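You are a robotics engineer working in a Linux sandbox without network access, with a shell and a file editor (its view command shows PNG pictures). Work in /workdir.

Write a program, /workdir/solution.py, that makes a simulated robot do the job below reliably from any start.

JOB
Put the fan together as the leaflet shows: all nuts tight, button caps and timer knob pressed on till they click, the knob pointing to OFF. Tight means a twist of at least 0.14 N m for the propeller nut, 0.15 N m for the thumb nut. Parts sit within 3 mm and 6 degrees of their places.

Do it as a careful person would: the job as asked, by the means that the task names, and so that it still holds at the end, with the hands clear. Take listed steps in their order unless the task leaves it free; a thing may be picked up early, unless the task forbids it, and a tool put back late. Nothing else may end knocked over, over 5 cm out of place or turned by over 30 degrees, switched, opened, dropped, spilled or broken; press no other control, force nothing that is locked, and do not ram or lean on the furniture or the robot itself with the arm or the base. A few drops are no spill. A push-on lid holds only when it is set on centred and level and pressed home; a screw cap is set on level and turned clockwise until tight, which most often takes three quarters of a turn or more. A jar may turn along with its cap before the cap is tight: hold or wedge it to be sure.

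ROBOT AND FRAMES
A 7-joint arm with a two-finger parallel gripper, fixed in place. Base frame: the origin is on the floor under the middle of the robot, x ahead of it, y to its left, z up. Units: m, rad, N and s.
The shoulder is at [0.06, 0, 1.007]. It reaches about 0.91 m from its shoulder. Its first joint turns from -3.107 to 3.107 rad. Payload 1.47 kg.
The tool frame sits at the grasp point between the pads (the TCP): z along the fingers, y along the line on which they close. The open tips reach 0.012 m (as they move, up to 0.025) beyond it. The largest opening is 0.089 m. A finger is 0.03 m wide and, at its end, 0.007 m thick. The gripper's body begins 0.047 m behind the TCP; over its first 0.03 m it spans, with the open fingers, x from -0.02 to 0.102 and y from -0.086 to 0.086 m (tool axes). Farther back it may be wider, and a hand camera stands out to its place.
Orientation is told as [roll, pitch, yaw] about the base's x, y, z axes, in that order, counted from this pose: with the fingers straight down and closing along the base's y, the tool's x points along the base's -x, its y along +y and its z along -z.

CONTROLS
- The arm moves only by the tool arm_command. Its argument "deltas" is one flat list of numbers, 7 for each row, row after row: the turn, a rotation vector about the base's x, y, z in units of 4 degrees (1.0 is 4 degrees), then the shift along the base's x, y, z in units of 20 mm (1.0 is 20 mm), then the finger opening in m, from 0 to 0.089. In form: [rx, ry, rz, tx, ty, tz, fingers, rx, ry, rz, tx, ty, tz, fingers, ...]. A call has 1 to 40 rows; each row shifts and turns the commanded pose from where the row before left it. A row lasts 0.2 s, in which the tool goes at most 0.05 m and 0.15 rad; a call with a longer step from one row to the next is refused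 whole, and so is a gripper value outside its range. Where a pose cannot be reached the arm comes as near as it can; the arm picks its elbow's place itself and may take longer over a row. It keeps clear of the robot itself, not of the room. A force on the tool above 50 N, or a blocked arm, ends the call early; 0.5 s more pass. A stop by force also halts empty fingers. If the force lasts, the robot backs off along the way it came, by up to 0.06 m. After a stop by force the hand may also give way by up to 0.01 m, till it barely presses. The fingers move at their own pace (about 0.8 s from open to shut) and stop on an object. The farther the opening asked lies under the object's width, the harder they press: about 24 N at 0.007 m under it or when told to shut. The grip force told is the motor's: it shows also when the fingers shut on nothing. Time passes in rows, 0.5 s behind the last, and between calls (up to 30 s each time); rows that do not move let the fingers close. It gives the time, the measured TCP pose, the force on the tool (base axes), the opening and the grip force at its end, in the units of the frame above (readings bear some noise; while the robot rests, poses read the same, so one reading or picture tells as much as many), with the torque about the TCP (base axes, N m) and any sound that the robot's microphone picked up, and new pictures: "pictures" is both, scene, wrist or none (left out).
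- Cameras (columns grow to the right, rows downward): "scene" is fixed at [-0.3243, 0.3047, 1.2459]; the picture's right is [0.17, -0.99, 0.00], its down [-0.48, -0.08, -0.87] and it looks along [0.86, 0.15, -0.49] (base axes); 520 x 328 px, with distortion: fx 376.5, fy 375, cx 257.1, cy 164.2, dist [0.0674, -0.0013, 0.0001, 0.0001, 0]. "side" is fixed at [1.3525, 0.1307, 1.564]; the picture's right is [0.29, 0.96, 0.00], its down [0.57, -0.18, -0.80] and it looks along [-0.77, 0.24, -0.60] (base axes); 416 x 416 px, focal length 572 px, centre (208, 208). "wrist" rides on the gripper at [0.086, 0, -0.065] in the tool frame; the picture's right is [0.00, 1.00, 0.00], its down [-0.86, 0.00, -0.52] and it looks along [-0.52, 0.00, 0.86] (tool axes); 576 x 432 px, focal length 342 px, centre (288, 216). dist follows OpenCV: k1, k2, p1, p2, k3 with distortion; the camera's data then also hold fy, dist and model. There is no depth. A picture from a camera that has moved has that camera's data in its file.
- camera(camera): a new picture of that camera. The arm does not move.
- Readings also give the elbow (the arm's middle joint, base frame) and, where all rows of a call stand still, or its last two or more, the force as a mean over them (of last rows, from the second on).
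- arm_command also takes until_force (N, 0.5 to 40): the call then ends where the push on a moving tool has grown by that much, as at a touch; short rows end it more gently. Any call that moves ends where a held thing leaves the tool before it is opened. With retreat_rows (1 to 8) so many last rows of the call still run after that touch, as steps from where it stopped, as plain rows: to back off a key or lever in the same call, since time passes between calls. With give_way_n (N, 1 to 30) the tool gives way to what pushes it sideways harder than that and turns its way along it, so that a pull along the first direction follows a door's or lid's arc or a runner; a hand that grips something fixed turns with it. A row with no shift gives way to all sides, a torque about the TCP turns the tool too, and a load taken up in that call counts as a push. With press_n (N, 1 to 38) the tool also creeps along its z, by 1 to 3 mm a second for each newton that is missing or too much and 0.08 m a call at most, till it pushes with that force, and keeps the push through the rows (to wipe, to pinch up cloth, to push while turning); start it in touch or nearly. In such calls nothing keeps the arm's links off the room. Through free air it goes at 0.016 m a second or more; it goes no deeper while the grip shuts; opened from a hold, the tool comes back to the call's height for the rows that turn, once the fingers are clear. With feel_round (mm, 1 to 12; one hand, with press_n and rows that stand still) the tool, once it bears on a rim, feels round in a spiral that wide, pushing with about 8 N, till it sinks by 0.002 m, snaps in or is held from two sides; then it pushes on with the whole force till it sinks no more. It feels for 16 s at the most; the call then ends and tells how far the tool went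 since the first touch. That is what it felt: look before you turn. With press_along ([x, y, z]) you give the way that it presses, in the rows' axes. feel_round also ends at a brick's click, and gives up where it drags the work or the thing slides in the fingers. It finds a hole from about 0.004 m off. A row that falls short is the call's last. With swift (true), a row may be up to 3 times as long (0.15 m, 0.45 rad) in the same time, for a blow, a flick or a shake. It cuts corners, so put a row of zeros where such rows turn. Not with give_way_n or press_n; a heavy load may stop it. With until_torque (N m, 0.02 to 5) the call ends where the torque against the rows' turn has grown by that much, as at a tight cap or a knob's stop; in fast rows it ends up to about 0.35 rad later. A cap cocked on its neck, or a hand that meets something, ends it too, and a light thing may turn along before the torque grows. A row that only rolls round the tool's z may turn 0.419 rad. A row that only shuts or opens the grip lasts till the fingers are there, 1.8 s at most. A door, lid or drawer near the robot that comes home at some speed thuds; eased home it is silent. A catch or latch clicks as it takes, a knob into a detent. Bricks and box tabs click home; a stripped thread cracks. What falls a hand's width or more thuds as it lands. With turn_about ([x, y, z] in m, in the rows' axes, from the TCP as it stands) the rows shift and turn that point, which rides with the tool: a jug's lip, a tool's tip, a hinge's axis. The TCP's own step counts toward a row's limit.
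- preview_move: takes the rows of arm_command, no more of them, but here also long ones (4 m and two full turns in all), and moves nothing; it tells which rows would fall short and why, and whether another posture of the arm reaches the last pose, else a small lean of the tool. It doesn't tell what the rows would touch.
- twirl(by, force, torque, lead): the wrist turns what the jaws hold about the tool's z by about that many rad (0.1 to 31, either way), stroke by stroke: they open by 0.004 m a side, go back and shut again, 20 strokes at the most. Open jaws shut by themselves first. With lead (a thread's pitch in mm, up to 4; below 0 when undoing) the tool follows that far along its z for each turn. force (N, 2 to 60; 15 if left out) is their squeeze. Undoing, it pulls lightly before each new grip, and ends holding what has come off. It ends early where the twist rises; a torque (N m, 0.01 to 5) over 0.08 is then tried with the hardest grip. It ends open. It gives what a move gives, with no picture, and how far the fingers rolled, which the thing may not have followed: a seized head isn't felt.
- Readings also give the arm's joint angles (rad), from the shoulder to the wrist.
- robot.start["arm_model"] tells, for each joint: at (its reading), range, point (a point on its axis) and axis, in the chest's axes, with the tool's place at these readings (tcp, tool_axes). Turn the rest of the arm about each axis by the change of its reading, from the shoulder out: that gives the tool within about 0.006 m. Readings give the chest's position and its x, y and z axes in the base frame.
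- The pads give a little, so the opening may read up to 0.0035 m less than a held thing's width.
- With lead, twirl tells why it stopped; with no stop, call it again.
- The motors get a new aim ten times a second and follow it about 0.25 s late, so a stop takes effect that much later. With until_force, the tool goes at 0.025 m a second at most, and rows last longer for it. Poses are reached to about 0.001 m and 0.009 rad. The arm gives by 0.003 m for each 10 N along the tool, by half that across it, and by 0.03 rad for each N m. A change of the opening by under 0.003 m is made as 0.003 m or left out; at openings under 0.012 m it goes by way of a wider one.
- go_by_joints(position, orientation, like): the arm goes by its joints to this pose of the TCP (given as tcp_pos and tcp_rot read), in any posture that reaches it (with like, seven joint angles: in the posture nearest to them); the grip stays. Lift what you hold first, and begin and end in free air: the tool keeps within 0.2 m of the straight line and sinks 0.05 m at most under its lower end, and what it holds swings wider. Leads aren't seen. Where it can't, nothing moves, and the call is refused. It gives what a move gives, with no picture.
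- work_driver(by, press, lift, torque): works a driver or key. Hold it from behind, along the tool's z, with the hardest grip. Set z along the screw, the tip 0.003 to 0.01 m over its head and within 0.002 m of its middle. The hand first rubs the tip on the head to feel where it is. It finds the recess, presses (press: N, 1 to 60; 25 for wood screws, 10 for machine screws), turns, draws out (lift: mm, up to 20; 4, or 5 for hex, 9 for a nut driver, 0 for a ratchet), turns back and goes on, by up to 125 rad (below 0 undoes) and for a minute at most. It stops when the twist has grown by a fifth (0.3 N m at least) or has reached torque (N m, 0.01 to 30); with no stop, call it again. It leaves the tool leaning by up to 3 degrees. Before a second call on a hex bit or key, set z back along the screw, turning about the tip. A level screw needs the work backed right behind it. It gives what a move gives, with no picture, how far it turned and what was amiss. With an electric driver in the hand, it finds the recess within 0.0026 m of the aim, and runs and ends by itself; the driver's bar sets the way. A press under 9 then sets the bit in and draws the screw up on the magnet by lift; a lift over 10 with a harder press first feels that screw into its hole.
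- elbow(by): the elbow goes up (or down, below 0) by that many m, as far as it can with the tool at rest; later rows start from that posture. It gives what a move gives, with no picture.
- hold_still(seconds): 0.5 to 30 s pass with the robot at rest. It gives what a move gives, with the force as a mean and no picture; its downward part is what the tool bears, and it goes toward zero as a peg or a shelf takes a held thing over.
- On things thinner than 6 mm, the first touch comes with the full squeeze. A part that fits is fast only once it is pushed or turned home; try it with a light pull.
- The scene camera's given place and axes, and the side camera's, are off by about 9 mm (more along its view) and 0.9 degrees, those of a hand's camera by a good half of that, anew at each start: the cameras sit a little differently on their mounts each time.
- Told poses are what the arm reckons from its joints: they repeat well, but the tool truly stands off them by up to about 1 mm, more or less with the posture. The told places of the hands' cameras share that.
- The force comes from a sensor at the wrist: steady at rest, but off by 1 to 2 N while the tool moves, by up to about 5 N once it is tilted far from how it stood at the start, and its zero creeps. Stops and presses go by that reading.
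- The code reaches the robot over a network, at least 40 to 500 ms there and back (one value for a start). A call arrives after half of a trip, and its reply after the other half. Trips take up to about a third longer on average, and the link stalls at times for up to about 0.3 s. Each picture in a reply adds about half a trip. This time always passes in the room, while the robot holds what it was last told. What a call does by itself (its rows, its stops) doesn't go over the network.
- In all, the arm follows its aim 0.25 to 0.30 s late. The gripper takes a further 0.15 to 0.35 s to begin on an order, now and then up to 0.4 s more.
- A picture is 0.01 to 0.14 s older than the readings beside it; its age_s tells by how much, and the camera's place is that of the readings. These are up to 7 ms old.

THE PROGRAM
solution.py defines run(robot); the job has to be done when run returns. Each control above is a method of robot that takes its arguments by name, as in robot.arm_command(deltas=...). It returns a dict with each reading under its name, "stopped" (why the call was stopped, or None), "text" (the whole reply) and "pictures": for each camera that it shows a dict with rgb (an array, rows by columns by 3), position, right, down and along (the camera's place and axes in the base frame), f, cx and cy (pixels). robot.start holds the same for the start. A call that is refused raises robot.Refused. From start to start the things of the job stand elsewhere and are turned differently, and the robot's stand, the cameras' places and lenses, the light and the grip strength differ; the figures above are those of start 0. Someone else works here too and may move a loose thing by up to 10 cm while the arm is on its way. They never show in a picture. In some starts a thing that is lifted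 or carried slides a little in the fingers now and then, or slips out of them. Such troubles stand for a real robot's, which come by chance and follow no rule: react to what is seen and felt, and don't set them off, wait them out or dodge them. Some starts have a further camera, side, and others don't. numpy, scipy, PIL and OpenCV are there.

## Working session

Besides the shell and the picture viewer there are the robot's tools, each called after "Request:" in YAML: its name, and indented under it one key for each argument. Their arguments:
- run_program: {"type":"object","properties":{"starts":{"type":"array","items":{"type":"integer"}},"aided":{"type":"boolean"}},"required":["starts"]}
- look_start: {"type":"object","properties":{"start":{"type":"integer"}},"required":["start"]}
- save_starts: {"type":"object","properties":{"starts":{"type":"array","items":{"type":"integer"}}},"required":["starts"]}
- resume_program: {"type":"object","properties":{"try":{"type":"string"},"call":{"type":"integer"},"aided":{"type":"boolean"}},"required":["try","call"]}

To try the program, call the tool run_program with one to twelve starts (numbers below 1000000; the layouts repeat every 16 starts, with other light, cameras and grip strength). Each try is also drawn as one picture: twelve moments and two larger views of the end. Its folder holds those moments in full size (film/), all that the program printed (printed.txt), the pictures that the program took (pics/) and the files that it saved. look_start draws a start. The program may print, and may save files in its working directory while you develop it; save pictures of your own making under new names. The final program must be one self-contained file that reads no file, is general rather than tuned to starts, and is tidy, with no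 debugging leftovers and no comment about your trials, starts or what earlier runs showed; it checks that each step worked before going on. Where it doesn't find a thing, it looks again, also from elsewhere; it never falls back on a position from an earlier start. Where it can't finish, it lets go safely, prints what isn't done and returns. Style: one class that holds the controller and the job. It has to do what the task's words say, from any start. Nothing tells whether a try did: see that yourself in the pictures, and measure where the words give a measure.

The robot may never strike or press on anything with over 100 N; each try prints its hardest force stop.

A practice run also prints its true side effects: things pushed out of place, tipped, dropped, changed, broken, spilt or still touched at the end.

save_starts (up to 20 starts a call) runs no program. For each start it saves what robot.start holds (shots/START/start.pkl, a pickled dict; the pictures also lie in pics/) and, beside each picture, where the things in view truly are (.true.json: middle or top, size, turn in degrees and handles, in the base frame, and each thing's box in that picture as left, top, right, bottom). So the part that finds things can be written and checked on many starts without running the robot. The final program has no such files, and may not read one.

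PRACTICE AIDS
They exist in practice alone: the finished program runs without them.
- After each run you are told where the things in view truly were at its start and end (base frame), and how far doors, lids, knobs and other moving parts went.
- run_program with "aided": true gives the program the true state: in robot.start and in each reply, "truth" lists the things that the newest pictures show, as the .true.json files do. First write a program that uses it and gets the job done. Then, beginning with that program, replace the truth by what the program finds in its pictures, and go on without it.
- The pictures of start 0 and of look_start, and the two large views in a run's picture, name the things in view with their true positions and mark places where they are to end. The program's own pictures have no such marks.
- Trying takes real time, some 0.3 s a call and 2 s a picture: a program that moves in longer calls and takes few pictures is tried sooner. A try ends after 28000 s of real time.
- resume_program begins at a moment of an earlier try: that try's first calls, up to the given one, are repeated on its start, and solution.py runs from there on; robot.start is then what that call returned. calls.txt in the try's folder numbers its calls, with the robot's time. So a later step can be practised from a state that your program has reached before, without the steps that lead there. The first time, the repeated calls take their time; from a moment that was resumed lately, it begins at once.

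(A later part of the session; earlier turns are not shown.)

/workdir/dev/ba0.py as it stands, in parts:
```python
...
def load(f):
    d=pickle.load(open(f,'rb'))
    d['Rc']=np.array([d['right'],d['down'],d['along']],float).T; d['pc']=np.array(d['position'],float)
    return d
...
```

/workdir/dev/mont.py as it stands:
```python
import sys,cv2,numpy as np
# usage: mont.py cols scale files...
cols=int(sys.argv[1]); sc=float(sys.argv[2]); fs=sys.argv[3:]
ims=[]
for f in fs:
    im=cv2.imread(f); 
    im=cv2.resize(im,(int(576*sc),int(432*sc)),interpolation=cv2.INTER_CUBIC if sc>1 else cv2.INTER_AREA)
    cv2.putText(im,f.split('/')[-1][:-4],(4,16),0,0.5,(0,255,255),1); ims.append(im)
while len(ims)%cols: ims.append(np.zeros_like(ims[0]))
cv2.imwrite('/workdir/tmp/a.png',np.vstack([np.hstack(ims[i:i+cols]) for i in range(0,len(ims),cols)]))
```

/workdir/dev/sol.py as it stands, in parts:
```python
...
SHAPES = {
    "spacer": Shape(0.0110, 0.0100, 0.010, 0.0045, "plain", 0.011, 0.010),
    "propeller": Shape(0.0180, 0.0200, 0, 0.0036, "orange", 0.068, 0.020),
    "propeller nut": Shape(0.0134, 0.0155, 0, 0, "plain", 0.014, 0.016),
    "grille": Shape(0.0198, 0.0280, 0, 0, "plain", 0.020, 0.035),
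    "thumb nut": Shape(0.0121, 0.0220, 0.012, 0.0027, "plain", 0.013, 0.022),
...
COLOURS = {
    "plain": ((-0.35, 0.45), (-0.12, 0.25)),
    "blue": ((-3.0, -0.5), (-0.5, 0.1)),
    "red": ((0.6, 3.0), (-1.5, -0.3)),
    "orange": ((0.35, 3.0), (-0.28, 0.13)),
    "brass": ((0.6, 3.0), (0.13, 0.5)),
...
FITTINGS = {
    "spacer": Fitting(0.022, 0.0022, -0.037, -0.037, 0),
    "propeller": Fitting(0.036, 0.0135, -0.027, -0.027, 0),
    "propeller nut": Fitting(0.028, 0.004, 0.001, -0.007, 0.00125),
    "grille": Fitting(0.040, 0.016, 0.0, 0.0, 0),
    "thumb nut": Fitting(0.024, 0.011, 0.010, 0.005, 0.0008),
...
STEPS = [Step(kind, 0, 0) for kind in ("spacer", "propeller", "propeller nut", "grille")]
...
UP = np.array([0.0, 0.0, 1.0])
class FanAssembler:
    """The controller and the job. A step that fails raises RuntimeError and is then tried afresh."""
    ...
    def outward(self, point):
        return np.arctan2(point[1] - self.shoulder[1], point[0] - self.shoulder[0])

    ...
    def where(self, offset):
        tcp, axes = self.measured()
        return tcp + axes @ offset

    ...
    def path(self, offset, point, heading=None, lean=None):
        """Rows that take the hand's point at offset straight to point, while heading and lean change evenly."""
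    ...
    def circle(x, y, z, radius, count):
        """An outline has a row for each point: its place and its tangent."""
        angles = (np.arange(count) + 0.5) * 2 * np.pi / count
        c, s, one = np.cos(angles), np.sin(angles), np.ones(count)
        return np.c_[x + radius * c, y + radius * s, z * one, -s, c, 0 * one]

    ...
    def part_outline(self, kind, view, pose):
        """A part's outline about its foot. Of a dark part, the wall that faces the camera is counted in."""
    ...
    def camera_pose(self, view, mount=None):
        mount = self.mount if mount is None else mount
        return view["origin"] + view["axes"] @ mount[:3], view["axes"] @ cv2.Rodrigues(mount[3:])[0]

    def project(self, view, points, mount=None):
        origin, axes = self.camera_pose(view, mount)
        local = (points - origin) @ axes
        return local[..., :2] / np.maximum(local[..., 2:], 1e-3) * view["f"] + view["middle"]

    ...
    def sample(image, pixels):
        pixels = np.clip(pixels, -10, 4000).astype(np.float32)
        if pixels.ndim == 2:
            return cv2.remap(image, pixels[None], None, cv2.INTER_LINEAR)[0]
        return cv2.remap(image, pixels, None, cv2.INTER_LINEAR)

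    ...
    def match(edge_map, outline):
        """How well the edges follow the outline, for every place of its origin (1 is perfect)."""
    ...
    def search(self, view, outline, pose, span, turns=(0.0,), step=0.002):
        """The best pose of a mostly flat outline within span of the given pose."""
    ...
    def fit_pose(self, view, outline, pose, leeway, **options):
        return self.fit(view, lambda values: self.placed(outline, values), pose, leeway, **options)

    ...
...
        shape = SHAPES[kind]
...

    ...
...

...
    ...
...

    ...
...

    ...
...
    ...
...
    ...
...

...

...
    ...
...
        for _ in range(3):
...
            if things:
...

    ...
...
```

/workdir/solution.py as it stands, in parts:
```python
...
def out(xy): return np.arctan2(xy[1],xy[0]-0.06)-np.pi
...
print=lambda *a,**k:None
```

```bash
            values = least_squares(lambda v: np.r_[weight * misses(v), (v - prior) / leeway], values,
                                   x_scale=0.001, max_nfev=4).x
            weight = 1 / np.sqrt(1 + (misses(values) / scale) ** 2)
        self.mount, self.housing = values[:6], values[6:10]
        self.table = self.housing[2] - HOUSING_HEIGHT

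    def track_housing(self, view):
        """Follows a small shift of the housing. Tells whether the view shows it clearly."""
        outline = self.housing_outline()
        starts = (self.housing, self.search(view, outline, self.housing, 0.015, (-0.03, 0, 0.03)))
        pose, share = max((self.fit_pose(view, outline, start, (0.002, 0.002, 1e-5, 0.01), least=0.2) for start in starts),
                          key=lambda result: result[1])
        if share > 0.55:
            self.housing = pose
        return share > 0.55

    def check_housing(self):
        """Brings the housing's pose up to date from straight above it."""
        for _ in range(2):
            point = self.on_housing(0.03, 0)
            if self.track_housing(self.look_at(point, self.outward(point), CAMERA_TILT, 0.22)):
                return
            self.find_housing()
            self.housing[2] = self.table + HOUSING_HEIGHT
        raise RuntimeError("the fan housing is not seen clearly")

    # ----------------------------------------------------------- the loose parts

    def face(self, kind, view, pose):
        """The colours of a part's round face, by radius and angle."""
        shape = SHAPES[kind]
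        rings = np.array([self.circle(*pose[:2], pose[2] + shape.top, share * shape.radius, 180)[:, :3]
                          for share in np.linspace(0.5, 0.8, 5)])
        return self.sample(view["image"], self.project(view, rings))

    def pointer(self, view, pose):
        """The direction of the knob's white line, and how much brighter it is than the knob."""
        brightness = self.face("knob", view, pose).mean(axis=(0, 2))
        angles = (np.arange(180) + 0.5) * np.pi / 90
        weight = np.maximum(brightness - (brightness.max() + np.median(brightness)) / 2, 0)
        return np.angle(weight @ np.exp(1j * angles)), brightness.max() / max(np.median(brightness), 1)

    def looks_like(self, kind, view, pose):
        red, green, blue = colour = np.median(self.face(kind, view, pose), axis=(0, 1))
        tints = np.array([red - blue, green - (red + blue) / 2]) / max(colour.mean(), 1)
        if kind == "knob" and self.pointer(view, pose)[1] < 1.4:
            return False
        return all(low < tint < high for tint, (low, high) in zip(tints, COLOURS[SHAPES[kind].colour]))

    def on_open_table(self, view, point):
        """Whether point lies before the leaflet, and the housing neither stands on it nor hides it."""
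        origin = view["origin"]
        crossing = origin + (point - origin) * (origin[2] - self.housing[2]) / (origin[2] - point[2])
        places = np.array([self.in_housing_frame(p) for p in (point, crossing)])
        return places[0, 1] < 0.125 and (np.abs(places - [0.0275, 0]) > [0.1175, 0.09]).any(axis=1).all()

    def sightings(self, view, centre, span):
        """The loose things that a view shows on the table within span of centre."""
        found = []
        for kind, shape in SHAPES.items():
            edge_map = self.edge_map(view, np.r_[centre[:2], self.table + shape.top], span + shape.radius, 0.001)
            rings = [self.circle(0, 0, 0, shape.radius, 48)] + [self.circle(0, 0, 0, shape.bore, 24)] * (shape.bore > 0)
            score = self.match(edge_map, np.vstack(rings))
            for point in edge_map["grid"][(score > 0.45) & (score == cv2.dilate(score, np.ones((5, 5))))]:
                pose = np.r_[point[:2], self.table, 0]
                if not (self.on_open_table(view, point) and self.looks_like(kind, view, pose)):
                    continue
                outline = self.part_outline(kind, view, pose)
                if kind == "grille":
                    pose = self.search(view, outline, pose, 0.004, np.arange(-0.8, 0.8, 0.04))
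                pose, share = self.fit_pose(view, outline, pose, (0.002, 0.002, 1e-5, 0.03 if kind == "grille" else 1e-5))
                if share > 0.6:
                    found.append(dict(kind=kind, pose=pose, score=share))
        kept = []
        for thing in sorted(found, key=lambda thing: -thing["score"]):
            if not any(self.overlap(thing, other) for other in kept):
                kept.append(thing)
        return kept

    @staticmethod
    def overlap(thing, other):
        girth = max(0.08 if t["kind"] == "grille" else SHAPES[t["kind"]].girth for t in (thing, other))
        return np.linalg.norm(thing["pose"][:2] - other["pose"][:2]) < girth

    def note(self, view, centre, span):
        """Adds a view's sightings to the things known, and gives those that it showed."""
        seen = []
        for thing in self.sightings(view, centre, span):
            for known in self.things:
                if known["kind"] == thing["kind"] and np.linalg.norm((known["pose"] - thing["pose"])[:2]) < 0.012:
                    known.update(pose=thing["pose"], score=known["score"] + thing["score"])
                    seen.append(known)
                    break
            else:
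                self.things.append(thing)
                seen.append(thing)
        return seen

    def forget(self, thing):
        self.things = [other for other in self.things if other is not thing]

    def survey(self):
        """Looks over the table round the housing, each time from other sides."""
        swing = (0.0, 0.7, -0.7)[self.surveys % 3]
        self.surveys += 1
        self.things = []
        self.set_grip(0.089)
        for x, y in ((0.29, -0.05), (0.19, -0.19), (0.0, -0.19), (-0.18, -0.15), (-0.19, 0.02)):
            point = self.on_housing(x, y, -HOUSING_HEIGHT)
            self.note(self.look_at(point, self.outward(point) + swing, CAMERA_TILT, 0.32), point, 0.26)

    # ------------------------------------------------------------------ planning

    def obstacles(self, but=None):
        """Upright blocks with round corners: x, y, turn, half length, half width, corner radius, top."""
        blocks = [(*self.on_housing(0.0275, 0)[:2], self.housing[3], 0.103, 0.076, 0.015, self.housing[2])]
        for step in STEPS[3:]:
            shape = SHAPES[step.kind]
            girth, top = (shape.girth, shape.height + FITTINGS[step.kind].home) if step in self.done else (0.003, 0.018)
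            if step is not but and (step in self.done or step.kind != "grille"):
                blocks.append((*self.on_housing(step.x, step.y)[:2], 0, 0, 0, girth, self.housing[2] + top))
        for thing in self.things:
            x, y, z, turn = thing["pose"]
            if thing is not but:
                blocks.append((x, y, 0, 0, 0, SHAPES[thing["kind"]].girth, z + SHAPES[thing["kind"]].height))
                if thing["kind"] == "grille":
                    blocks.append((x, y, turn, 0.075, 0.075, 0.01, z + 0.014))
        return np.array(blocks)

    def room(self, kind, foot, lean, headings, blocks):
        """For each heading, the room round the open hand when it is at a part; -1 where the arm does not reach."""
        offset = self.foot_in_hand(kind, lean)
        points = self.hand_points(FITTINGS[kind].width + FINGER_ROOM)
        c, s = np.cos(blocks[:, 2]), np.sin(blocks[:, 2])
        rooms = []
        for heading in headings:
            axes = self.hand_axes(heading, lean)
            tcp = foot - axes @ offset
            raised = tcp + (self.table + TRAVEL_HEIGHT - foot[2]) * UP
            x, y, z = (tcp + points @ axes.T).T[:, :, None]
            dx, dy = x - blocks[:, 0], y - blocks[:, 1]
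            beside = np.hypot(np.maximum(np.abs(dx * c + dy * s) - blocks[:, 3], 0),
                              np.maximum(np.abs(dy * c - dx * s) - blocks[:, 4], 0)) - blocks[:, 5]
            reaches = self.spare_reach(tcp, axes) > 0.008 and self.spare_reach(raised, axes) > 0.002
            rooms.append(np.maximum(beside, z - blocks[:, 6]).min() if reaches else -1.0)
        return np.array(rooms)

    def seat(self, step, height):
        return self.on_housing(step.x, step.y, height)

    def sweep(self, step, lean):
        """The headings, from the outward one to either side, that the hand can take at a step's place."""
        foot = self.seat(step, FITTINGS[step.kind].home)
        headings = self.outward(foot) + SWINGS
        clear = self.room(step.kind, foot, lean, headings, self.obstacles(step)) > (-0.5 if step.kind == "spacer" else 0)
        runs = np.cumsum(~clear)
        return headings[clear & (runs == np.bincount(runs, clear).argmax())]

    def plan_grasp(self, step, thing):
        """The heading and the smallest lean that leave room at the part and also serve at its place."""
        foot, blocks = thing["pose"][:3], self.obstacles(thing)
        headings = self.outward(foot) + SWINGS
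        turned = FITTINGS[step.kind].pitch > 0 or step.kind == "knob"
        choices = []
        for lean in LEANS:
            sweep = self.sweep(step, lean)
            if len(sweep) < 3:
                continue
            merit = np.minimum(self.room(step.kind, foot, lean, headings, blocks), 0.01)
            merit -= 0.008 * lean + 0.001 * np.abs(SWINGS) + 0.001 * turned * max(17 - len(sweep), 0)
            for place, heading in self.blocked:
                if np.linalg.norm(place - foot) < 0.02:
                    merit -= 0.02 * (np.abs(headings - heading) < 0.5)
            choices.append((merit.max(), headings[merit.argmax()], lean))
        if not choices or max(choices)[0] < -0.5:
            raise RuntimeError(f"the {step.kind} is out of reach")
        return max(choices)[1:]

    # ------------------------------------------------------ picking and placing

    def holds(self, kind):
        return -0.0045 < self.now["opening"] - FITTINGS[kind].width < 0.003

    def shut_on(self, kind):
        return self.pause(1, FITTINGS[kind].width - 0.009)

    def open_from(self, kind):
        return self.pause(1, FITTINGS[kind].width + FINGER_ROOM)

    def candidate(self, kind):
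        for _ in range(3):
            things = [thing for thing in self.things if thing["kind"] == kind]
            if things:
                return max(things, key=lambda thing: thing["score"])
            self.survey()
        raise RuntimeError(f"the {kind} was not found")

    def still_there(self, thing, span):
        """Takes a new look at a thing. One that has gone is forgotten, and whatever else shows is noted."""
        view, before = self.look(), thing["pose"]
        if any(other is thing for other in self.note(view, before, span)):
            return True
        self.forget(thing)
        self.note(view, before, 0.14)
        return False

    def pick(self, step):
        kind = step.kind
        for _ in range(8):
            thing = self.candidate(kind)
            heading, lean = self.plan_grasp(step, thing)
            offset = self.foot_in_hand(kind, lean)
            self.rise()
            self.open_from(kind)
            self.hover(offset, thing["pose"], heading, lean)
            if not self.still_there(thing, 0.08):
                continue
            heading, lean = self.plan_grasp(step, thing)
            offset = self.foot_in_hand(kind, lean)
            if abs(heading - self.heading) + abs(lean - self.lean) > 0.05:
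                self.hover(offset, thing["pose"], heading, lean)
            short = self.descend(offset, thing["pose"][:3] + 0.035 * UP, heading, lean)
            if short < 0.003 and not self.still_there(thing, 0.015):
                continue
            if short > 0.003 or self.descend(offset, thing["pose"][:3], heading, lean) > 0.0025:
                self.blocked.append((thing["pose"][:3], heading))
                continue
            self.send(self.shut_on(kind) + self.pause())
            if self.holds(kind):
                tcp, axes = self.measured()
                self.load = dict(kind=kind, offset=(thing["pose"][:3] - tcp) @ axes * [1, 0, 1], lean=lean,
                                 turn=thing["pose"][3] - heading, source=thing, heading=heading)
                self.rise()
                if self.holds(kind):
                    self.forget(thing)
                    return
                self.load = None
            self.send(self.open_from(kind))
        raise RuntimeError(f"the {kind} could not be picked up")

    def measure_load(self, view):
        """Finds how the part really lies between the fingers."""
        load = self.load
        kind, foot, frame = load["kind"], self.where(load["offset"]), self.hand_axes(self.heading, 0)
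        pose = np.r_[foot, self.heading + load["turn"]]
        outline = self.part_outline(kind, view, pose)
        tilt = self.lean - load["lean"]

        def model(values):
            turn = frame @ self.hand_axes(0, tilt + values[3]) @ self.hand_axes(load["turn"] + values[4], 0)
            return np.c_[outline[:, :3] @ turn.T + foot + frame @ values[:3], outline[:, 3:] @ turn.T]

        leeway = (0.002, 0.001, 0.002, 0.03, 0.03) if kind == "grille" else (0.002, 0.0005, 0.001, 1e-5, 1e-5)
        fits = [self.fit(view, model, (x, 0, 0, 0, 0), leeway, (6, 4, 2.5, 2), 0.4) for x in (0, -0.003, 0.003, -0.006, 0.006)]
        values, share = max(fits, key=lambda result: result[1] - 10 * abs(result[0][0]))
        if share < 0.5:
            raise RuntimeError(f"the {kind} does not lie straight in the fingers")
        load["offset"] = load["offset"] + frame @ values[:3] @ self.axes
        load["lean"] -= values[3]
        load["turn"] += values[4]
        girth = 0.12 if kind == "grille" else SHAPES[kind].girth + 0.002
        self.hide(view, self.project(view, np.vstack([self.circle(*foot[:2], foot[2] + z, girth, 24)[:, :3]
                                                      for z in (0, SHAPES[kind].top)])))

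    def placing_heading(self, step):
        sweep = self.sweep(step, self.load["lean"])
        if not len(sweep):
            raise RuntimeError(f"the place of the {step.kind} is out of reach")
        if FITTINGS[step.kind].pitch:
            return sweep[-1]
        if step.kind == "grille":
            return sweep.mean() + self.wrap(self.housing[3] - self.load["turn"] - sweep.mean(), np.pi / 2)
        foot = self.seat(step, FITTINGS[step.kind].home)
        room = self.room(step.kind, foot, self.load["lean"], sweep, self.obstacles(step))
        return sweep[np.argmax(np.minimum(room, 0.01) - 0.001 * np.abs(sweep - self.outward(foot)))]

    def check_load(self):
        if not self.holds(self.load["kind"]):
            kind, self.load = self.load["kind"], None
            raise RuntimeError(f"the {kind} slipped out of the fingers")

    def set_on(self, step):
        """Carries the part to its place and slides it on. The fingers keep hold of it."""
        kind, load = step.kind, self.load
        for _ in range(2):
            self.hover(load["offset"], self.seat(step, 0), self.placing_heading(step), load["lean"])
            self.check_load()
            view = self.look()
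            self.measure_load(view)
            if kind == "grille" or self.track_housing(view):
                break
            self.check_housing()
        heading, seat = self.placing_heading(step), self.seat(step, FITTINGS[kind].on)
        self.descend(load["offset"], self.seat(step, 0.026), heading, load["lean"])
        self.check_load()
        self.sync()
        self.clicked = False
        if self.descend(load["offset"], seat - 0.002 * UP, heading, load["lean"]) > 0.004:
            self.press(10, feel_round=4)
        self.check_load()
        if self.where(load["offset"])[2] > seat[2] + 0.003:
            raise RuntimeError(f"the {kind} did not go on")

    def let_go(self, kind):
        self.load = None
        self.send(self.open_from(kind) + self.pause())

    def put_back(self):
        """Sets what is in the fingers down where it came from."""
        load = self.load
        if self.holds(load["kind"]):
            self.hover(load["offset"], load["source"]["pose"], load["heading"], load["lean"])
            self.descend(load["offset"], load["source"]["pose"][:3] - 0.002 * UP)
            self.things.append(load["source"])
        self.let_go(load["kind"])

    def height_on_place(self, step):
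        """Looks at a step's place. Gives the height of the part's foot over the housing, or None if it is not there."""
        fitting = FITTINGS[step.kind]
        for swing, lean in ((0.0, 0.1), (0.9, 0.2), (-0.9, 0.2)):
            point = self.seat(step, fitting.home + SHAPES[step.kind].top)
            view = self.look_at(point, self.outward(point) + swing, lean + self.needed_lean(point), 0.2)
            if not self.track_housing(view):
                self.check_housing()
                continue
            fits = []
            for height in np.arange(fitting.home, fitting.on + 0.011, 0.003):
                pose = np.r_[self.seat(step, height), self.housing[3]]
                pose, share = self.fit_pose(view, self.part_outline(step.kind, view, pose), pose, (3e-4, 3e-4, 0.003, 1e-3))
                if np.linalg.norm((pose[:3] - self.seat(step, 0))[:2]) < 0.003 and self.looks_like(step.kind, view, pose):
                    fits.append((share, pose[2] - self.housing[2]))
            if fits and max(fits)[0] > 0.6:
                return max(fits)[1]
        return None

    def needed_lean(self, point):
        return np.clip((np.linalg.norm((point - self.shoulder)[:2]) - 0.70) * 4, 0, 0.4)

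    # ---------------------------------------------------- turning and pressing

    def holds_fast(self):
        """A light pull on the part in the fingers: does it resist?"""
        start, origin = self.tcp, np.zeros(3)
        self.send(self.path(origin, start + 0.0015 * UP))
        pull = self.weight()
        self.send(self.path(origin, start))
        return pull - self.weight()

    def regrip(self, step, foot, heading, lean):
        """Opens, swings round the part to heading and shuts on it again. Gives the foot's place in the hand."""
        offset = self.foot_in_hand(step.kind, lean)
        rows = self.open_from(step.kind) + self.path(offset, foot, self.heading, lean)
        stopped = self.send(rows + self.path(offset, foot, heading, lean) + self.shut_on(step.kind))
        if stopped or not self.holds(step.kind):
            raise RuntimeError(f"the fingers lost the {step.kind}")
        return offset

    def twist(self, foot):
        """The torque with which the part resists being turned clockwise."""
        return self.now["ft_torque"][2] + np.cross(self.now["tcp_pos"] - foot, self.now["force"])[2]

    def screw_down(self, step, height, lean):
        """Runs a nut down in strokes about its own axis until it is tight."""
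        fitting = FITTINGS[step.kind]
        sweep = self.sweep(step, lean)
        lead = (sweep[-1] - sweep[0]) * fitting.pitch / (2 * np.pi)
        for _ in range(int(1.7 * (fitting.on - fitting.home) / lead) + 3):
            if self.load:
                offset, self.load = self.load["offset"], None
                foot = self.tcp + self.axes @ offset
            else:
                foot = self.seat(step, height)
                offset = self.regrip(step, foot, sweep[-1], lean)
            foot = foot - lead * UP
            rows = self.path(offset, foot, self.heading, lean) + self.path(offset, foot, sweep[0], lean)
            stopped = self.send(rows, until_torque=0.15)
            height = max(height - lead * (sweep[-1] - self.heading) / (sweep[-1] - sweep[0]), fitting.home)
            if stopped and self.tighten(step, self.seat(step, height), sweep, lean):
                return
        raise RuntimeError(f"the {step.kind} did not get tight")

    def tighten(self, step, foot, sweep, lean):
        """Turns on in small steps, and tells whether the twist came to be enough."""
        offset = self.regrip(step, foot, sweep[-1], lean)
        twists = [0.0]
        for heading in sweep[-2::-1][:16]:
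            self.send(self.path(offset, foot, heading, lean))
            twists.append(self.twist(foot))
            if np.mean(twists[-2:]) > TIGHT:
                return True
        return False

    def point_to_off(self, step, lean):
        """Turns the knob, while it is still loose on its post, until its line points to OFF."""
        sweep = self.sweep(step, lean)
        for _ in range(12):
            self.let_go("knob")
            view, pose = self.look(), np.r_[self.seat(step, FITTINGS["knob"].on), 0]
            pose, share = self.fit_pose(view, self.part_outline("knob", view, pose), pose, (0.002, 0.002, 5e-4, 1e-5),
                                        reaches=(6, 4, 2.5, 2), least=0.4)
            direction, contrast = self.pointer(view, pose)
            if share < 0.4 or contrast < 1.4:
                raise RuntimeError("the knob's line is not seen")
            error = self.wrap(self.housing[3] + OFF - direction)
            if abs(error) < 0.03:
                return
            half = np.clip(error, sweep[0] - sweep[-1], sweep[-1] - sweep[0]) / 2
            foot = self.seat(step, FITTINGS["knob"].on)
            offset = self.regrip(step, foot, sweep.mean() - half, lean)
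            self.send(self.path(offset, foot, sweep.mean() + half, lean))
        raise RuntimeError("the knob does not point to OFF")

    def click_home(self, step, lean):
        """Presses on the part's top with the shut finger tips until it clicks."""
        top = self.seat(step, FITTINGS[step.kind].on + SHAPES[step.kind].height)
        offset = np.array([-0.014 if lean > 0.05 else 0, 0, -self.tip_length(0)])
        self.send(self.path(offset, (self.tcp + self.axes @ offset) + 0.03 * UP))
        self.send(self.path(offset, top + 0.015 * UP, self.heading, lean) + self.pause(2, 0.0))
        self.sync()
        self.descend(offset, top - 0.003 * UP)
        for force in (26, 32):
            if not self.clicked:
                self.press(force)
        self.rise()
        if not self.clicked:
            raise RuntimeError(f"the {step.kind} did not click")

    # ------------------------------------------------------------------- the job

    def do_step(self, step):
        kind, fitting = step.kind, FITTINGS[step.kind]
        self.pick(step)
        self.set_on(step)
        lean = min(LEANS, key=lambda lean: abs(lean - self.load["lean"]))
        if fitting.pitch:
            self.screw_down(step, fitting.on, lean)
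        elif fitting is CAP:
            self.press(16)
        elif kind == "knob":
            self.point_to_off(step, lean)
        self.let_go(kind)
        if (fitting is CAP or kind == "knob") and not self.clicked:
            self.click_home(step, lean)
        self.done.append(step)
        height = self.height_on_place(step)
        if height is None or abs(height - fitting.home) > 0.003:
            self.done.pop()
            raise RuntimeError(f"the {kind} is not home")

    def assemble(self):
        try:
            self.calibrate(self.find_housing())
            self.survey()
            for step in STEPS:
                for attempt in range(3):
                    try:
                        self.do_step(step)
                        break
                    except RuntimeError as trouble:
                        print(trouble)
                        if self.load:
                            self.put_back()
                        self.send(self.open_from(step.kind))
                        if attempt == 2:
                            raise
        except RuntimeError as trouble:
            print("Not done:", ", ".join(step.kind for step in STEPS if step not in self.done), "-", trouble)
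        self.rise()


def run(robot):
    FanAssembler(robot).assemble()
E
cat > dev/t5.py <<'E'
import sys,glob,pickle,time,collections; sys.path.insert(0,'dev')
from sol import *
np.set_printoptions(precision=3,suppress=True,linewidth=220)
TR=pickle.load(open('tmp/truth.pkl','rb'))
NAME={'shaft spacer':'spacer','orange propeller':'propeller','front grille':'grille','blue button cap':'blue cap','white button cap':'white cap','red button cap':'red cap','timer knob':'knob','smoke cap':"lamp's smoke cap",'filler cap':"lamp's filler cap",'glass chimney':"lamp's chimney"}
class R: start=pickle.load(open('shots/0/start.pkl','rb'))
OUT={}
for r in sorted(TR,key=lambda r:int(r.split('start')[1])):
    t0=time.time(); A=FanAssembler(R)
    W={}
    for n in ['a0','s0','s1','s2','s3','s4','h0','h1','h2','h3','h4']:
        d=pickle.load(open(f'{r}/my_{n}.pkl','rb')); W[n]=A.make_view(d,d['opening'])
    O=A.housing_outline(); v=W['a0']
    pose=A.search(v,O,np.r_[v['origin'][:2],0.805,0],0.16,np.arange(-np.pi,np.pi,0.05),0.003)
    A.housing,q=A.fit_pose(v,O,pose,(0.01,0.01,0.01,0.05),reaches=(6,4,2.5,2))
    A.solve_mount([W[n] for n in('a0','h0','h1','h2','h3','h4')]); t1=time.time()
    for n in('s0','s1','s2','s3','s4'): A.note(W[n],W[n]['origin'],0.26)
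    T=[(NAME.get(t['name'],t['name']),np.array(t['centre'][:2])) for t in TR[r]]
    T=[t for t in T if t[0] in SHAPES]
    miss=[(k,c) for k,c in T if not any(x['kind']==k and np.linalg.norm(x['pose'][:2]-c)<0.006 for x in A.things)]
    false=[(x['kind'],x['pose'][:2],round(x['score'],2)) for x in A.things if not any(x['kind']==k and np.linalg.norm(x['pose'][:2]-c)<0.006 for k,c in T)]
    print(r[-2:],'q %.2f'%q,A.housing,'t %.1f %.1f'%(t1-t0,time.time()-t1),'miss',miss,'false',false,flush=True)
    OUT[r]=(A.mount,A.housing,A.things)
pickle.dump(OUT,open('tmp/things.pkl','wb'))
E
timeout 570 python dev/t5.py
```

```text
16 q 1.00 [ 0.285  0.565  0.805 -0.005] t 3.4 33.5 miss [("lamp's chimney", array([0.095, 0.63 ]))] false [('white cap', array([0.173, 0.518]), np.float64(0.67)), ("lamp's filler cap", array([-0.116,  0.411]), np.float64(0.62))]
17 q 1.00 [ 0.285  0.666  0.806 -0.002] t 3.4 23.5 miss [("lamp's chimney", array([0.095, 0.73 ]))] false []
18 q 1.00 [ 0.235  0.565  0.806 -0.004] t 2.5 24.0 miss [('grille', array([0.5  , 0.613])), ("lamp's chimney", array([0.045, 0.63 ]))] false [("lamp's smoke cap", array([0.499, 0.618]), np.float64(1.0)), ('white cap', array([0.472, 0.605]), np.float64(0.67)), ('white cap', array([0.529, 0.612]), np.float64(0.65)), ('white cap', array([0.508, 0.585]), np.float64(0.6)), ('propeller nut', array([-0.072,  0.418]), np.float64(1.62)), ('propeller nut', array([-0.253,  0.516]), np.float64(0.68)), ("lamp's filler cap", array([-0.167,  0.411]), np.float64(0.65)), ('white cap', array([0.057, 0.381]), np.float64(0.65))]
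19 q 0.99 [ 0.285  0.566  0.806 -0.003] t 2.7 20.8 miss [("lamp's chimney", array([0.095, 0.63 ]))] false [('white cap', array([0.366, 0.436]), np.float64(0.71)), ('white cap', array([0.419, 0.396]), np.float64(0.67)), ("lamp's filler cap", array([-0.116,  0.411]), np.float64(0.67)), ('thumb nut', array([-0.021,  0.41 ]), np.float64(0.64)), ('propeller nut', array([-0.021,  0.418]), np.float64(0.71))]
20 q 1.00 [ 0.235  0.616  0.806 -0.003] t 2.3 31.4 miss [('grille', array([0.5  , 0.663])), ("lamp's chimney", array([0.045, 0.68 ]))] false [("lamp's smoke cap", array([0.499, 0.669]), np.float64(1.0)), ('white cap', array([0.472, 0.657]), np.float64(0.62)), ('white cap', array([0.262, 0.416]), np.float64(0.69)), ('propeller nut', array([-0.252,  0.566]), np.float64(0.69)), ('thumb nut', array([-0.071,  0.46 ]), np.float64(0.64)), ('white cap', array([-0.151,  0.558]), np.float64(1.0)), ('propeller nut', array([-0.071,  0.468]), np.float64(0.71))]
21 q 1.00 [ 0.334  0.565  0.806 -0.003] t 2.4 20.6 miss [("lamp's chimney", array([0.145, 0.63 ])), ("lamp's filler cap", array([0.095, 0.41 ]))] false [("lamp's filler cap", array([0.095, 0.416]), np.float64(2.27)), ('thumb nut', array([0.028, 0.409]), np.float64(0.76)), ("lamp's filler cap", array([-0.068,  0.411]), np.float64(0.71)), ('propeller nut', array([0.028, 0.417]), np.float64(0.69))]
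22 q 1.00 [ 0.236  0.564  0.805 -0.006] t 2.1 29.3 miss [('grille', array([0.5  , 0.613])), ("lamp's chimney", array([0.045, 0.63 ]))] false [("lamp's smoke cap", array([0.5  , 0.617]), np.float64(1.0)), ('white cap', array([0.473, 0.605]), np.float64(0.67)), ('white cap', array([0.53 , 0.612]), np.float64(0.65)), ('white cap', array([0.501, 0.583]), np.float64(0.62)), ('propeller nut', array([-0.252,  0.517]), np.float64(0.65))]
23 q 1.00 [ 0.335  0.566  0.806 -0.005] t 2.2 30.3 miss [("lamp's chimney", array([0.145, 0.63 ]))] false []
24 q 1.00 [ 0.335  0.615  0.806 -0.002] t 2.6 23.6 miss [('grille', array([0.6  , 0.663])), ('blue cap', array([0.354, 0.486])), ("lamp's chimney", array([0.145, 0.68 ]))] false [("lamp's smoke cap", array([0.599, 0.668]), np.float64(1.0)), ('white cap', array([0.62 , 0.642]), np.float64(0.67)), ('white cap', array([0.6  , 0.634]), np.float64(0.62)), ('white cap', array([0.575, 0.648]), np.float64(0.6)), ('blue cap', array([0.343, 0.491]), np.float64(4.5)), ('white cap', array([0.221, 0.569]), np.float64(0.62)), ('propeller nut', array([0.139, 0.529]), np.float64(0.6))]
25 q 0.94 [ 0.236  0.514  0.806 -0.005] t 2.3 34.0 miss [("lamp's chimney", array([0.045, 0.58 ]))] false [('propeller nut', array([-0.252,  0.464]), np.float64(0.65)), ('propeller nut', array([0.032, 0.494]), np.float64(0.79)), ('white cap', array([0.122, 0.476]), np.float64(0.65))]
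26 q 1.00 [ 0.284  0.565  0.806 -0.003] t 2.7 19.1 miss [('grille', array([0.559, 0.605])), ("lamp's chimney", array([0.095, 0.63 ]))] false [("lamp's smoke cap", array([0.559, 0.61 ]), np.float64(1.0)), ('white cap', array([0.531, 0.598]), np.float64(0.65)), ('white cap', array([0.588, 0.605]), np.float64(0.65)), ('white cap', array([0.527, 0.552]), np.float64(0.6)), ('white cap', array([0.168, 0.519]), np.float64(0.71)), ("lamp's filler cap", array([-0.118,  0.411]), np.float64(0.6))]
27 q 0.99 [ 0.335  0.566  0.804 -0.004] t 3.1 30.6 miss [("lamp's chimney", array([0.145, 0.63 ]))] false [('white cap', array([0.377, 0.398]), np.float64(0.62)), ('white cap', array([0.44 , 0.373]), np.float64(0.6)), ('white cap', array([0.238, 0.419]), np.float64(0.62)), ('thumb nut', array([0.028, 0.411]), np.float64(0.62)), ('propeller nut', array([0.029, 0.418]), np.float64(0.71))]
28 q 1.00 [ 0.286  0.614  0.805 -0.004] t 2.0 25.0 miss [("lamp's chimney", array([0.095, 0.68 ]))] false [('thumb nut', array([-0.02 ,  0.459]), np.float64(0.64)), ("lamp's filler cap", array([-0.116,  0.46 ]), np.float64(0.62)), ('white cap', array([0.082, 0.577]), np.float64(0.6)), ('propeller nut', array([-0.02 ,  0.467]), np.float64(0.71))]
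29 q 1.00 [ 0.185  0.615  0.806 -0.002] t 1.9 18.0 miss [('grille', array([0.45 , 0.663])), ("lamp's chimney", array([-0.005,  0.68 ]))] false [("lamp's smoke cap", array([0.449, 0.669]), np.float64(1.0)), ('white cap', array([0.422, 0.656]), np.float64(0.67)), ('thumb nut', array([-0.121,  0.46 ]), np.float64(0.72)), ('propeller nut', array([-0.303,  0.564]), np.float64(0.65))]
30 q 0.98 [ 0.285  0.515  0.805 -0.002] t 1.8 29.8 miss [('grille', array([0.55 , 0.563])), ("lamp's chimney", array([0.095, 0.58 ])), ("lamp's filler cap", array([0.045, 0.36 ]))] false [("lamp's smoke cap", array([0.549, 0.568]), np.float64(1.0)), ('white cap', array([0.525, 0.549]), np.float64(0.67)), ('white cap', array([0.565, 0.538]), np.float64(0.65)), ('white cap', array([0.579, 0.563]), np.float64(0.62)), ("lamp's filler cap", array([0.045, 0.367]), np.float64(2.27)), ('propeller nut', array([-0.014,  0.358]), np.float64(0.6)), ("lamp's filler cap", array([-0.117,  0.361]), np.float64(0.62)), ('white cap', array([-0.023,  0.366]), np.float64(0.6))]
31 q 1.00 [0.335 0.616 0.806 0.001] t 1.9 30.4 miss [('blue cap', array([0.377, 0.483])), ("lamp's chimney", array([0.145, 0.68 ]))] false [('white cap', array([0.658, 0.733]), np.float64(0.6)), ('blue cap', array([0.366, 0.491]), np.float64(3.57)), ('white cap', array([0.357, 0.294]), np.float64(0.6)), ("lamp's smoke cap", array([0.149, 0.698]), np.float64(0.65))]
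```

```bash
cd /workdir && python - <<'E'
import pickle,glob
for r in('runs/024_start24','runs/025_start31'):
    for f in sorted(glob.glob(r+'/my_*.pkl'),key=lambda f:__import__('os').path.getmtime(f)):
        d=pickle.load(open(f,'rb')); print(f[-12:],[(t['centre'],t['tilt']) for t in d['truth'] if 'blue' in t['name']],end=' | ')
    print()
E
python dev/mont.py 2 1.2 runs/024_start24/my_{s1,s2}.png
```

```text
24/my_a0.pkl [([0.354, 0.486, 0.747], 0)] | 24/my_s0.pkl [([0.354, 0.486, 0.747], 0)] | 24/my_s1.pkl [([0.354, 0.486, 0.747], 0)] | 24/my_s2.pkl [([0.354, 0.486, 0.747], 0)] | 24/my_s3.pkl [([0.354, 0.486, 0.747], 0)] | 24/my_s4.pkl [([0.354, 0.486, 0.747], 0)] | 24/my_h0.pkl [([0.354, 0.486, 0.747], 0)] | 24/my_h1.pkl [([0.354, 0.486, 0.747], 0)] | 24/my_h2.pkl [([0.354, 0.486, 0.747], 0)] | 24/my_h3.pkl [([0.354, 0.486, 0.747], 0)] | 24/my_h4.pkl [([0.354, 0.486, 0.747], 0)] | 24/my_p0.pkl [([0.354, 0.486, 0.747], 0)] | 24/my_p1.pkl [([0.354, 0.486, 0.747], 0)] | 24/my_p2.pkl [([0.354, 0.486, 0.747], 0)] | 24/my_p3.pkl [([0.354, 0.486, 0.747], 0)] | 24/my_p4.pkl [([0.354, 0.486, 0.747], 0)] | 24/my_p5.pkl [([0.354, 0.486, 0.747], 0)] | 24/my_p6.pkl [([0.354, 0.486, 0.747], 0)] | 24/my_p7.pkl [([0.354, 0.486, 0.747], 0)] | 24/my_p8.pkl [([0.354, 0.486, 0.747], 0)] | 24/my_p9.pkl [([0.354, 0.486, 0.747], 0)] | 4/my_p10.pkl [([0.354, 0.486, 0.747], 0)] | 4/my_p11.pkl [([0.354, 0.486, 0.747], 0)] | 
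31/my_a0.pkl [([0.377, 0.483, 0.747], 0)] | 31/my_s0.pkl [([0.377, 0.483, 0.747], 0)] | 31/my_s1.pkl [([0.377, 0.483, 0.747], 0)] | 31/my_s2.pkl [([0.377, 0.483, 0.747], 0)] | 31/my_s3.pkl [([0.377, 0.483, 0.747], 0)] | 31/my_s4.pkl [([0.377, 0.483, 0.747], 0)] | 31/my_h0.pkl [([0.377, 0.483, 0.747], 0)] | 31/my_h1.pkl [([0.377, 0.483, 0.747], 0)] | 31/my_h2.pkl [([0.377, 0.483, 0.747], 0)] | 31/my_h3.pkl [([0.377, 0.483, 0.747], 0)] | 31/my_h4.pkl [([0.377, 0.483, 0.747], 0)] | 31/my_p0.pkl [([0.377, 0.483, 0.747], 0)] | 31/my_p1.pkl [([0.377, 0.483, 0.747], 0)] | 31/my_p2.pkl [([0.377, 0.483, 0.747], 0)] | 31/my_p3.pkl [([0.377, 0.483, 0.747], 0)] | 31/my_p4.pkl [([0.377, 0.483, 0.747], 0)] | 31/my_p5.pkl [([0.377, 0.483, 0.747], 0)] | 31/my_p6.pkl [([0.377, 0.483, 0.747], 0)] | 31/my_p7.pkl [([0.377, 0.483, 0.747], 0)] | 31/my_p8.pkl [([0.377, 0.483, 0.747], 0)] | 31/my_p9.pkl [([0.377, 0.483, 0.747], 0)] | 1/my_p10.pkl [([0.377, 0.483, 0.747], 0)] | 1/my_p11.pkl [([0.377, 0.483, 0.747], 0)] | 
```

View /workdir/tmp/a.png

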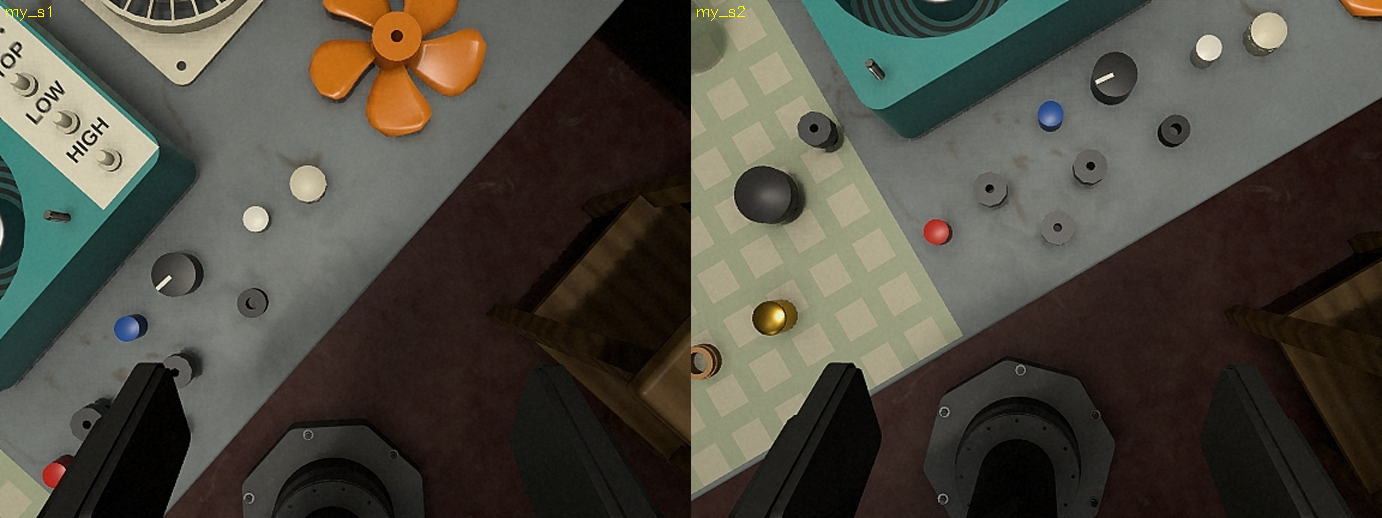

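```bash
cd /workdir && python - <<'E'
s=open('dev/sol.py').read()
a=s.index("    def face(self, kind"); b=s.index("    def on_open_table")
s=s[:a]+'''    def face(self, kind, view, pose, shares):
        """The colours of a part's round face at these shares of its radius, by radius and angle."""
        shape = SHAPES[kind]
        spokes = self.circle(0, 0, 0, shape.radius, 180)[:, :3]
        return self.sample(view["image"], self.project(view, np.multiply.outer(shares, spokes) + pose[:3] + shape.top * UP))

    def pointer(self, view, pose):
        """The direction of the knob's white line, and how much brighter it is than the knob."""
        brightness = self.face("knob", view, pose, np.linspace(0.5, 0.85, 6)).mean(axis=(0, 2))
        angles = (np.arange(180) + 0.5) * np.pi / 90
        weight = np.maximum(brightness - (brightness.max() + np.median(brightness)) / 2, 0)
        return np.angle(weight @ np.exp(1j * angles)), brightness.max() / max(np.median(brightness), 1)

    def looks_like(self, kind, view, pose):
        middle, *rings = np.median(self.face(kind, view, pose, (0.08, 0.6, 0.82)), axis=1) + 1
        for red, green, blue in rings:
            tints = np.array([red - blue, green - (red + blue) / 2]) * 3 / (red + green + blue)
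            if not all(low < tint < high for tint, (low, high) in zip(tints, COLOURS[SHAPES[kind].colour])):
                return False
        if kind == "knob":
            return self.pointer(view, pose)[1] > 1.4
        return kind != "thumb nut" or middle.mean() < 0.85 * rings[0].mean()

'''+s[b:]
a=s.index("    def sightings("); b=s.index("    @staticmethod\n    def overlap")
s=s[:a]+'''    def sightings(self, view, centre, span):
        """The loose things that a view shows on the table within span of centre."""
        origin, level = self.camera_pose(view)[0], self.table + 0.018
        edge_map = self.edge_map(view, np.r_[centre[:2], level], span + 0.02, 0.001)
        found = []
        for kind, shape in SHAPES.items():
            scale = (origin[2] - level) / (origin[2] - self.table - shape.top)
            rings = [self.circle(0, 0, 0, scale * radius, count) for radius, count in ((shape.radius, 48), (shape.bore, 24))
                     if radius]
            score = self.match(edge_map, np.vstack(rings))
            peaks = (score > (0.45 if shape.wall else 0.65)) & (score == cv2.dilate(score, np.ones((5, 5))))
            for point, share in zip(origin + (edge_map["grid"][peaks] - origin) / scale, score[peaks]):
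                pose = np.r_[point[:2], self.table, 0]
                if not (self.on_open_table(view, point) and self.looks_like(kind, view, pose)):
                    continue
                if kind in FITTINGS:
                    outline = self.part_outline(kind, view, pose)
                    if kind == "grille":
                        pose = self.search(view, outline, pose, 0.004, np.arange(-0.8, 0.8, 0.04))
                    pose, share = self.fit_pose(view, outline, pose, (0.002, 0.002, 1e-5, 0.03 * (kind == "grille") + 1e-5))
                if share > (0.6 if shape.wall or kind == "grille" else 0.74):
                    found.append(dict(kind=kind, pose=pose, score=share, range=np.linalg.norm(point - origin)))
        kept = []
        for thing in sorted(found, key=lambda thing: (thing["kind"] != "grille", -thing["score"])):
            if not any(self.overlap(thing, other) for other in kept):
                kept.append(thing)
        return kept

'''+s[b:]
s=s.replace('''                    known.update(pose=thing["pose"], score=known["score"] + thing["score"])
''','''                    known["score"] += thing["score"]
                    if thing["range"] < max(known["range"], 0.28):
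                        known.update(pose=thing["pose"], range=thing["range"])
''').replace('[:2]) < 0.012:\n                    known','[:2]) < 0.016:\n                    known')
s=s.replace("point, 0.26)","point, 0.22)")
open('dev/sol.py','w').write(s)
s=open('dev/t5.py').read()
s=s.replace("0.26)","0.22)").replace("round(x['score'],2)","round(float(x['score']),2)").replace("<0.006","<(0.006 if 'lamp' not in k else 0.012)").replace("(x['kind'],x['pose'][:2],","(x['kind'],(x['pose'][:2]-A.housing[:2]).round(3).tolist(),")
s=s.replace("'miss',miss","'min',min((round(float(x['score']),2),x['kind']) for x in A.things if any(x['kind']==k and np.linalg.norm(x['pose'][:2]-c)<0.006 for k,c in T)),'miss',miss")
open('dev/t5.py','w').write(s)
E
timeout 570 python dev/t5.py
```

```text
16 q 1.00 [ 0.285  0.565  0.805 -0.005] t 3.0 8.6 min (0.8, "lamp's chimney") miss [] false [("lamp's smoke cap", [0.15, -0.186], 0.77)]
17 q 1.00 [ 0.285  0.666  0.806 -0.002] t 2.8 6.5 min (0.82, "lamp's chimney") miss [] false []
18 q 1.00 [ 0.235  0.565  0.806 -0.004] t 3.2 7.6 min (0.78, 'thumb nut') miss [] false []
19 q 0.99 [ 0.285  0.566  0.806 -0.003] t 2.6 5.9 min (0.83, "lamp's chimney") miss [] false []
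20 q 1.00 [ 0.235  0.616  0.806 -0.003] t 2.4 6.5 min (0.85, "lamp's chimney") miss [] false [('white cap', [-0.386, -0.058], 1.0)]
21 q 1.00 [ 0.334  0.565  0.806 -0.003] t 3.5 7.7 min (0.98, 'knob') miss [("lamp's chimney", array([0.145, 0.63 ]))] false []
22 q 1.00 [ 0.236  0.564  0.805 -0.006] t 3.2 8.1 min (0.86, "lamp's chimney") miss [] false [("lamp's smoke cap", [0.143, -0.222], 0.8), ("lamp's filler cap", [-0.409, -0.153], 0.74), ("lamp's filler cap", [-0.396, -0.004], 0.79)]
23 q 1.00 [ 0.335  0.566  0.806 -0.005] t 2.6 8.0 min (0.84, "lamp's chimney") miss [] false []
24 q 1.00 [ 0.335  0.615  0.806 -0.002] t 2.6 6.8 min (0.79, 'thumb nut') miss [] false []
25 q 0.94 [ 0.236  0.514  0.806 -0.005] t 3.0 7.2 min (0.72, 'thumb nut') miss [] false [("lamp's filler cap", [-0.408, -0.154], 0.76), ("lamp's filler cap", [-0.396, -0.004], 0.75)]
26 q 1.00 [ 0.284  0.565  0.806 -0.003] t 3.3 6.8 min (0.79, "lamp's chimney") miss [] false []
27 q 0.99 [ 0.335  0.566  0.804 -0.004] t 2.7 9.6 min (0.78, 'thumb nut') miss [] false [("lamp's filler cap", [-0.411, -0.152], 0.76)]
28 q 1.00 [ 0.286  0.614  0.805 -0.004] t 2.9 9.1 min (0.85, "lamp's chimney") miss [] false []
29 q 1.00 [ 0.185  0.615  0.806 -0.002] t 3.0 5.5 min (0.75, "lamp's chimney") miss [] false []
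30 q 0.98 [ 0.285  0.515  0.805 -0.002] t 2.3 7.0 min (0.79, 'spacer') miss [] false [("lamp's filler cap", [-0.395, -0.006], 0.79)]
31 q 1.00 [0.335 0.616 0.806 0.001] t 3.2 7.5 min (0.85, "lamp's chimney") miss [] false [("lamp's filler cap", [-0.396, -0.007], 0.78)]
```

```bash
cd /workdir && python - <<'E'
s=open('dev/sol.py').read()
s=s.replace('''share > (0.6 if shape.wall or kind == "grille" else 0.74)''','''share > (0.75 if kind in FITTINGS and not shape.wall and kind != "grille" else 0.6)''')
s=s.replace('''            if thing is not but:
                blocks''','''            if not (isinstance(but, dict) and np.linalg.norm(but["pose"][:2] - (x, y)) < 0.015):
                blocks''')
open('dev/sol.py','w').write(s)
E
cat > dev/hooks.py <<'E'


# ---------------------------------------------------------------- development log
import time, traceback
np.set_printoptions(precision=4, suppress=True, linewidth=250)
LOG = open("log.txt", "w")
KEYS = ('t','tcp_pos','tcp_rot','force','ft_torque','opening','finger_force','joint angles','stopped','text','pictures','elbow','chest position','chest axes','truth',"joints allow a turn about the tool's z of",'mean force','stops so far')
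NAME = {'shaft spacer':'spacer','orange propeller':'propeller','front grille':'grille','blue button cap':'blue cap','white button cap':'white cap','red button cap':'red cap','timer knob':'knob'}
def log(*a): print(*a, file=LOG, flush=True)
class Spy:
    def __init__(s, r): s.r = r; s.start = r.start; s.Refused = r.Refused; s.n = 0; s.pics = 0; s.truth = []; s.t = 0
    def __getattr__(s, name):
        def call(**k):
            o = getattr(s.r, name)(**k); s.n += 1; s.t = o.get('t', s.t)
            if name == 'camera':
                s.truth = o.get('truth') or []; log(f'  #{s.n} picture'); return o
            extra = [l for l in o['text'].split('\n') if l.split(':')[0] not in KEYS and l != o['stopped']]
            opts = {a: b for a, b in k.items() if a not in ('deltas', 'press_along')}
            log(f'  #{s.n}', o['t'], len(k.get('deltas', [])) // 7, opts or '', 'p', o['tcp_pos'], 'r', o['tcp_rot'], 'F', o['force'], 'T', o['ft_torque'][2], 'op', o['opening'], o['finger_force'], ('STOP ' + o['stopped'][:60]) if o['stopped'] else '', ' | '.join(extra)[:200])
            return o
        return call
def short(x):
    if isinstance(x, dict): return {k: short(v) for k, v in x.items() if k in ('kind', 'pose', 'score', 'offset', 'lean', 'turn')} if 'image' not in x else 'view'
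    if isinstance(x, Step): return f'{x.kind}({x.x},{x.y})'
    if isinstance(x, (tuple, list)): return [short(v) for v in x]
    if isinstance(x, np.ndarray): return x.round(4).tolist()
    if isinstance(x, (float, np.floating)): return round(float(x), 4)
    return x
def near_truth(self, kind, p):
    L = [t for t in self.robot.truth if NAME.get(t['name'], t['name']) == kind]
    if not L: return ''
    t = min(L, key=lambda t: np.linalg.norm(np.subtract(t['centre'][:2], p[:2])))
    return f"TRUTH {t['centre'][:2]} z {t['foot_top_z'][0]} yaw {t['yaw']} tilt {t['tilt']}"
def traced(name):
    f = getattr(FanAssembler, name)
    def g(self, *a, **k):
        if name in ('do_step', 'survey', 'put_back', 'check_housing', 'find_housing', 'click_home', 'tighten'): log('>>', name, short(a), 't', self.robot.t)
        try: r = f(self, *a, **k)
        except RuntimeError as e:
            log('!!', name, e); raise
        more = ''
        if name in ('track_housing', 'calibrate'): more = f"{short(self.housing)} mount {short(self.mount) if name == 'calibrate' else ''} " + near_truth(self, 'fan housing', self.housing)
        if name == 'survey': more = [(t['kind'], short(t['pose'][:2]), round(float(t['score']), 1)) for t in self.things]
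        if name == 'still_there': more = near_truth(self, a[0]['kind'], a[0]['pose'])
        if name == 'measure_load': p = self.where(self.load['offset']); more = f"{short(self.load)} foot {short(p)} yaw {np.degrees(self.heading + self.load['turn']):.1f} " + near_truth(self, self.load['kind'], p)
        if name == 'pick': more = short(self.load)
        if name == 'height_on_place': more = near_truth(self, a[0].kind, self.seat(a[0], 0))
        if name == 'pointer' and self.done.__len__() < 11: return r
        log('<<', name, short(a) if name in ('still_there',) else '', short(r), more)
        return r
    setattr(FanAssembler, name, g)
for n in 'do_step survey put_back check_housing find_housing click_home tighten calibrate track_housing still_there plan_grasp measure_load pick height_on_place descend twist holds_fast pointer'.split():
    if hasattr(FanAssembler, n): traced(n)
_fit = FanAssembler.fit
def run(robot):
    t0 = time.time(); A = FanAssembler(Spy(robot))
    try: A.assemble()
    except Exception: log(traceback.format_exc()); print(traceback.format_exc()[-400:])
    print('done', len(A.done), 'sim', A.robot.t, 'real', round(time.time() - t0))
E
cat > dev/build.sh <<'E'
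#!/bin/bash
cd /workdir; cat dev/sol.py dev/hooks.py "$@" > solution.py; python -m py_compile solution.py && wc -l dev/sol.py
E
chmod +x dev/build.sh; cat > tmp/only.py <<'E'
del STEPS[5:8]
E
dev/build.sh tmp/only.py
cat > tmp/q.py <<'E'
import sys,glob,pickle,time,collections; sys.path.insert(0,'dev')
from sol import *
import sol
np.set_printoptions(precision=2,suppress=True,linewidth=220)
class R: start=pickle.load(open('shots/0/start.pkl','rb'))
for r,(m,h,th) in pickle.load(open('tmp/things.pkl','rb')).items():
    A=FanAssembler(R); A.mount,A.housing,A.things=m,h,th; A.table=h[2]-0.065; out=[]; t0=time.time()
    for st in STEPS:
        t=A.candidate(st.kind); hd,ln=A.plan_grasp(st,t); room=A.room(st.kind,t['pose'][:3],ln,[hd],A.obstacles(t))[0]; sw=A.sweep(st,ln)
        out.append('%s %.1f/%.2f/%d/%d'%(st.kind[:2],hd-A.outward(t['pose']),ln,room*1000,len(sw))); A.forget(t); A.done.append(st)
    print(r[-2:],'%.1f'%(time.time()-t0),' '.join(out))
E
python tmp/q.py
```

```text
934 dev/sol.pyTraceback (most recent call last):
  File "/workdir/tmp/q.py", line 9, in <module>
    t=A.candidate(st.kind); hd,ln=A.plan_grasp(st,t); room=A.room(st.kind,t['pose'][:3],ln,[hd],A.obstacles(t))[0]; sw=A.sweep(st,ln)
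                                  ~~~~~~~~~~~~^^^^^^
  File "/workdir/dev/sol.py", line 638, in plan_grasp
    raise RuntimeError(f"the {step.kind} is out of reach")
RuntimeError: the propeller is out of reach
```

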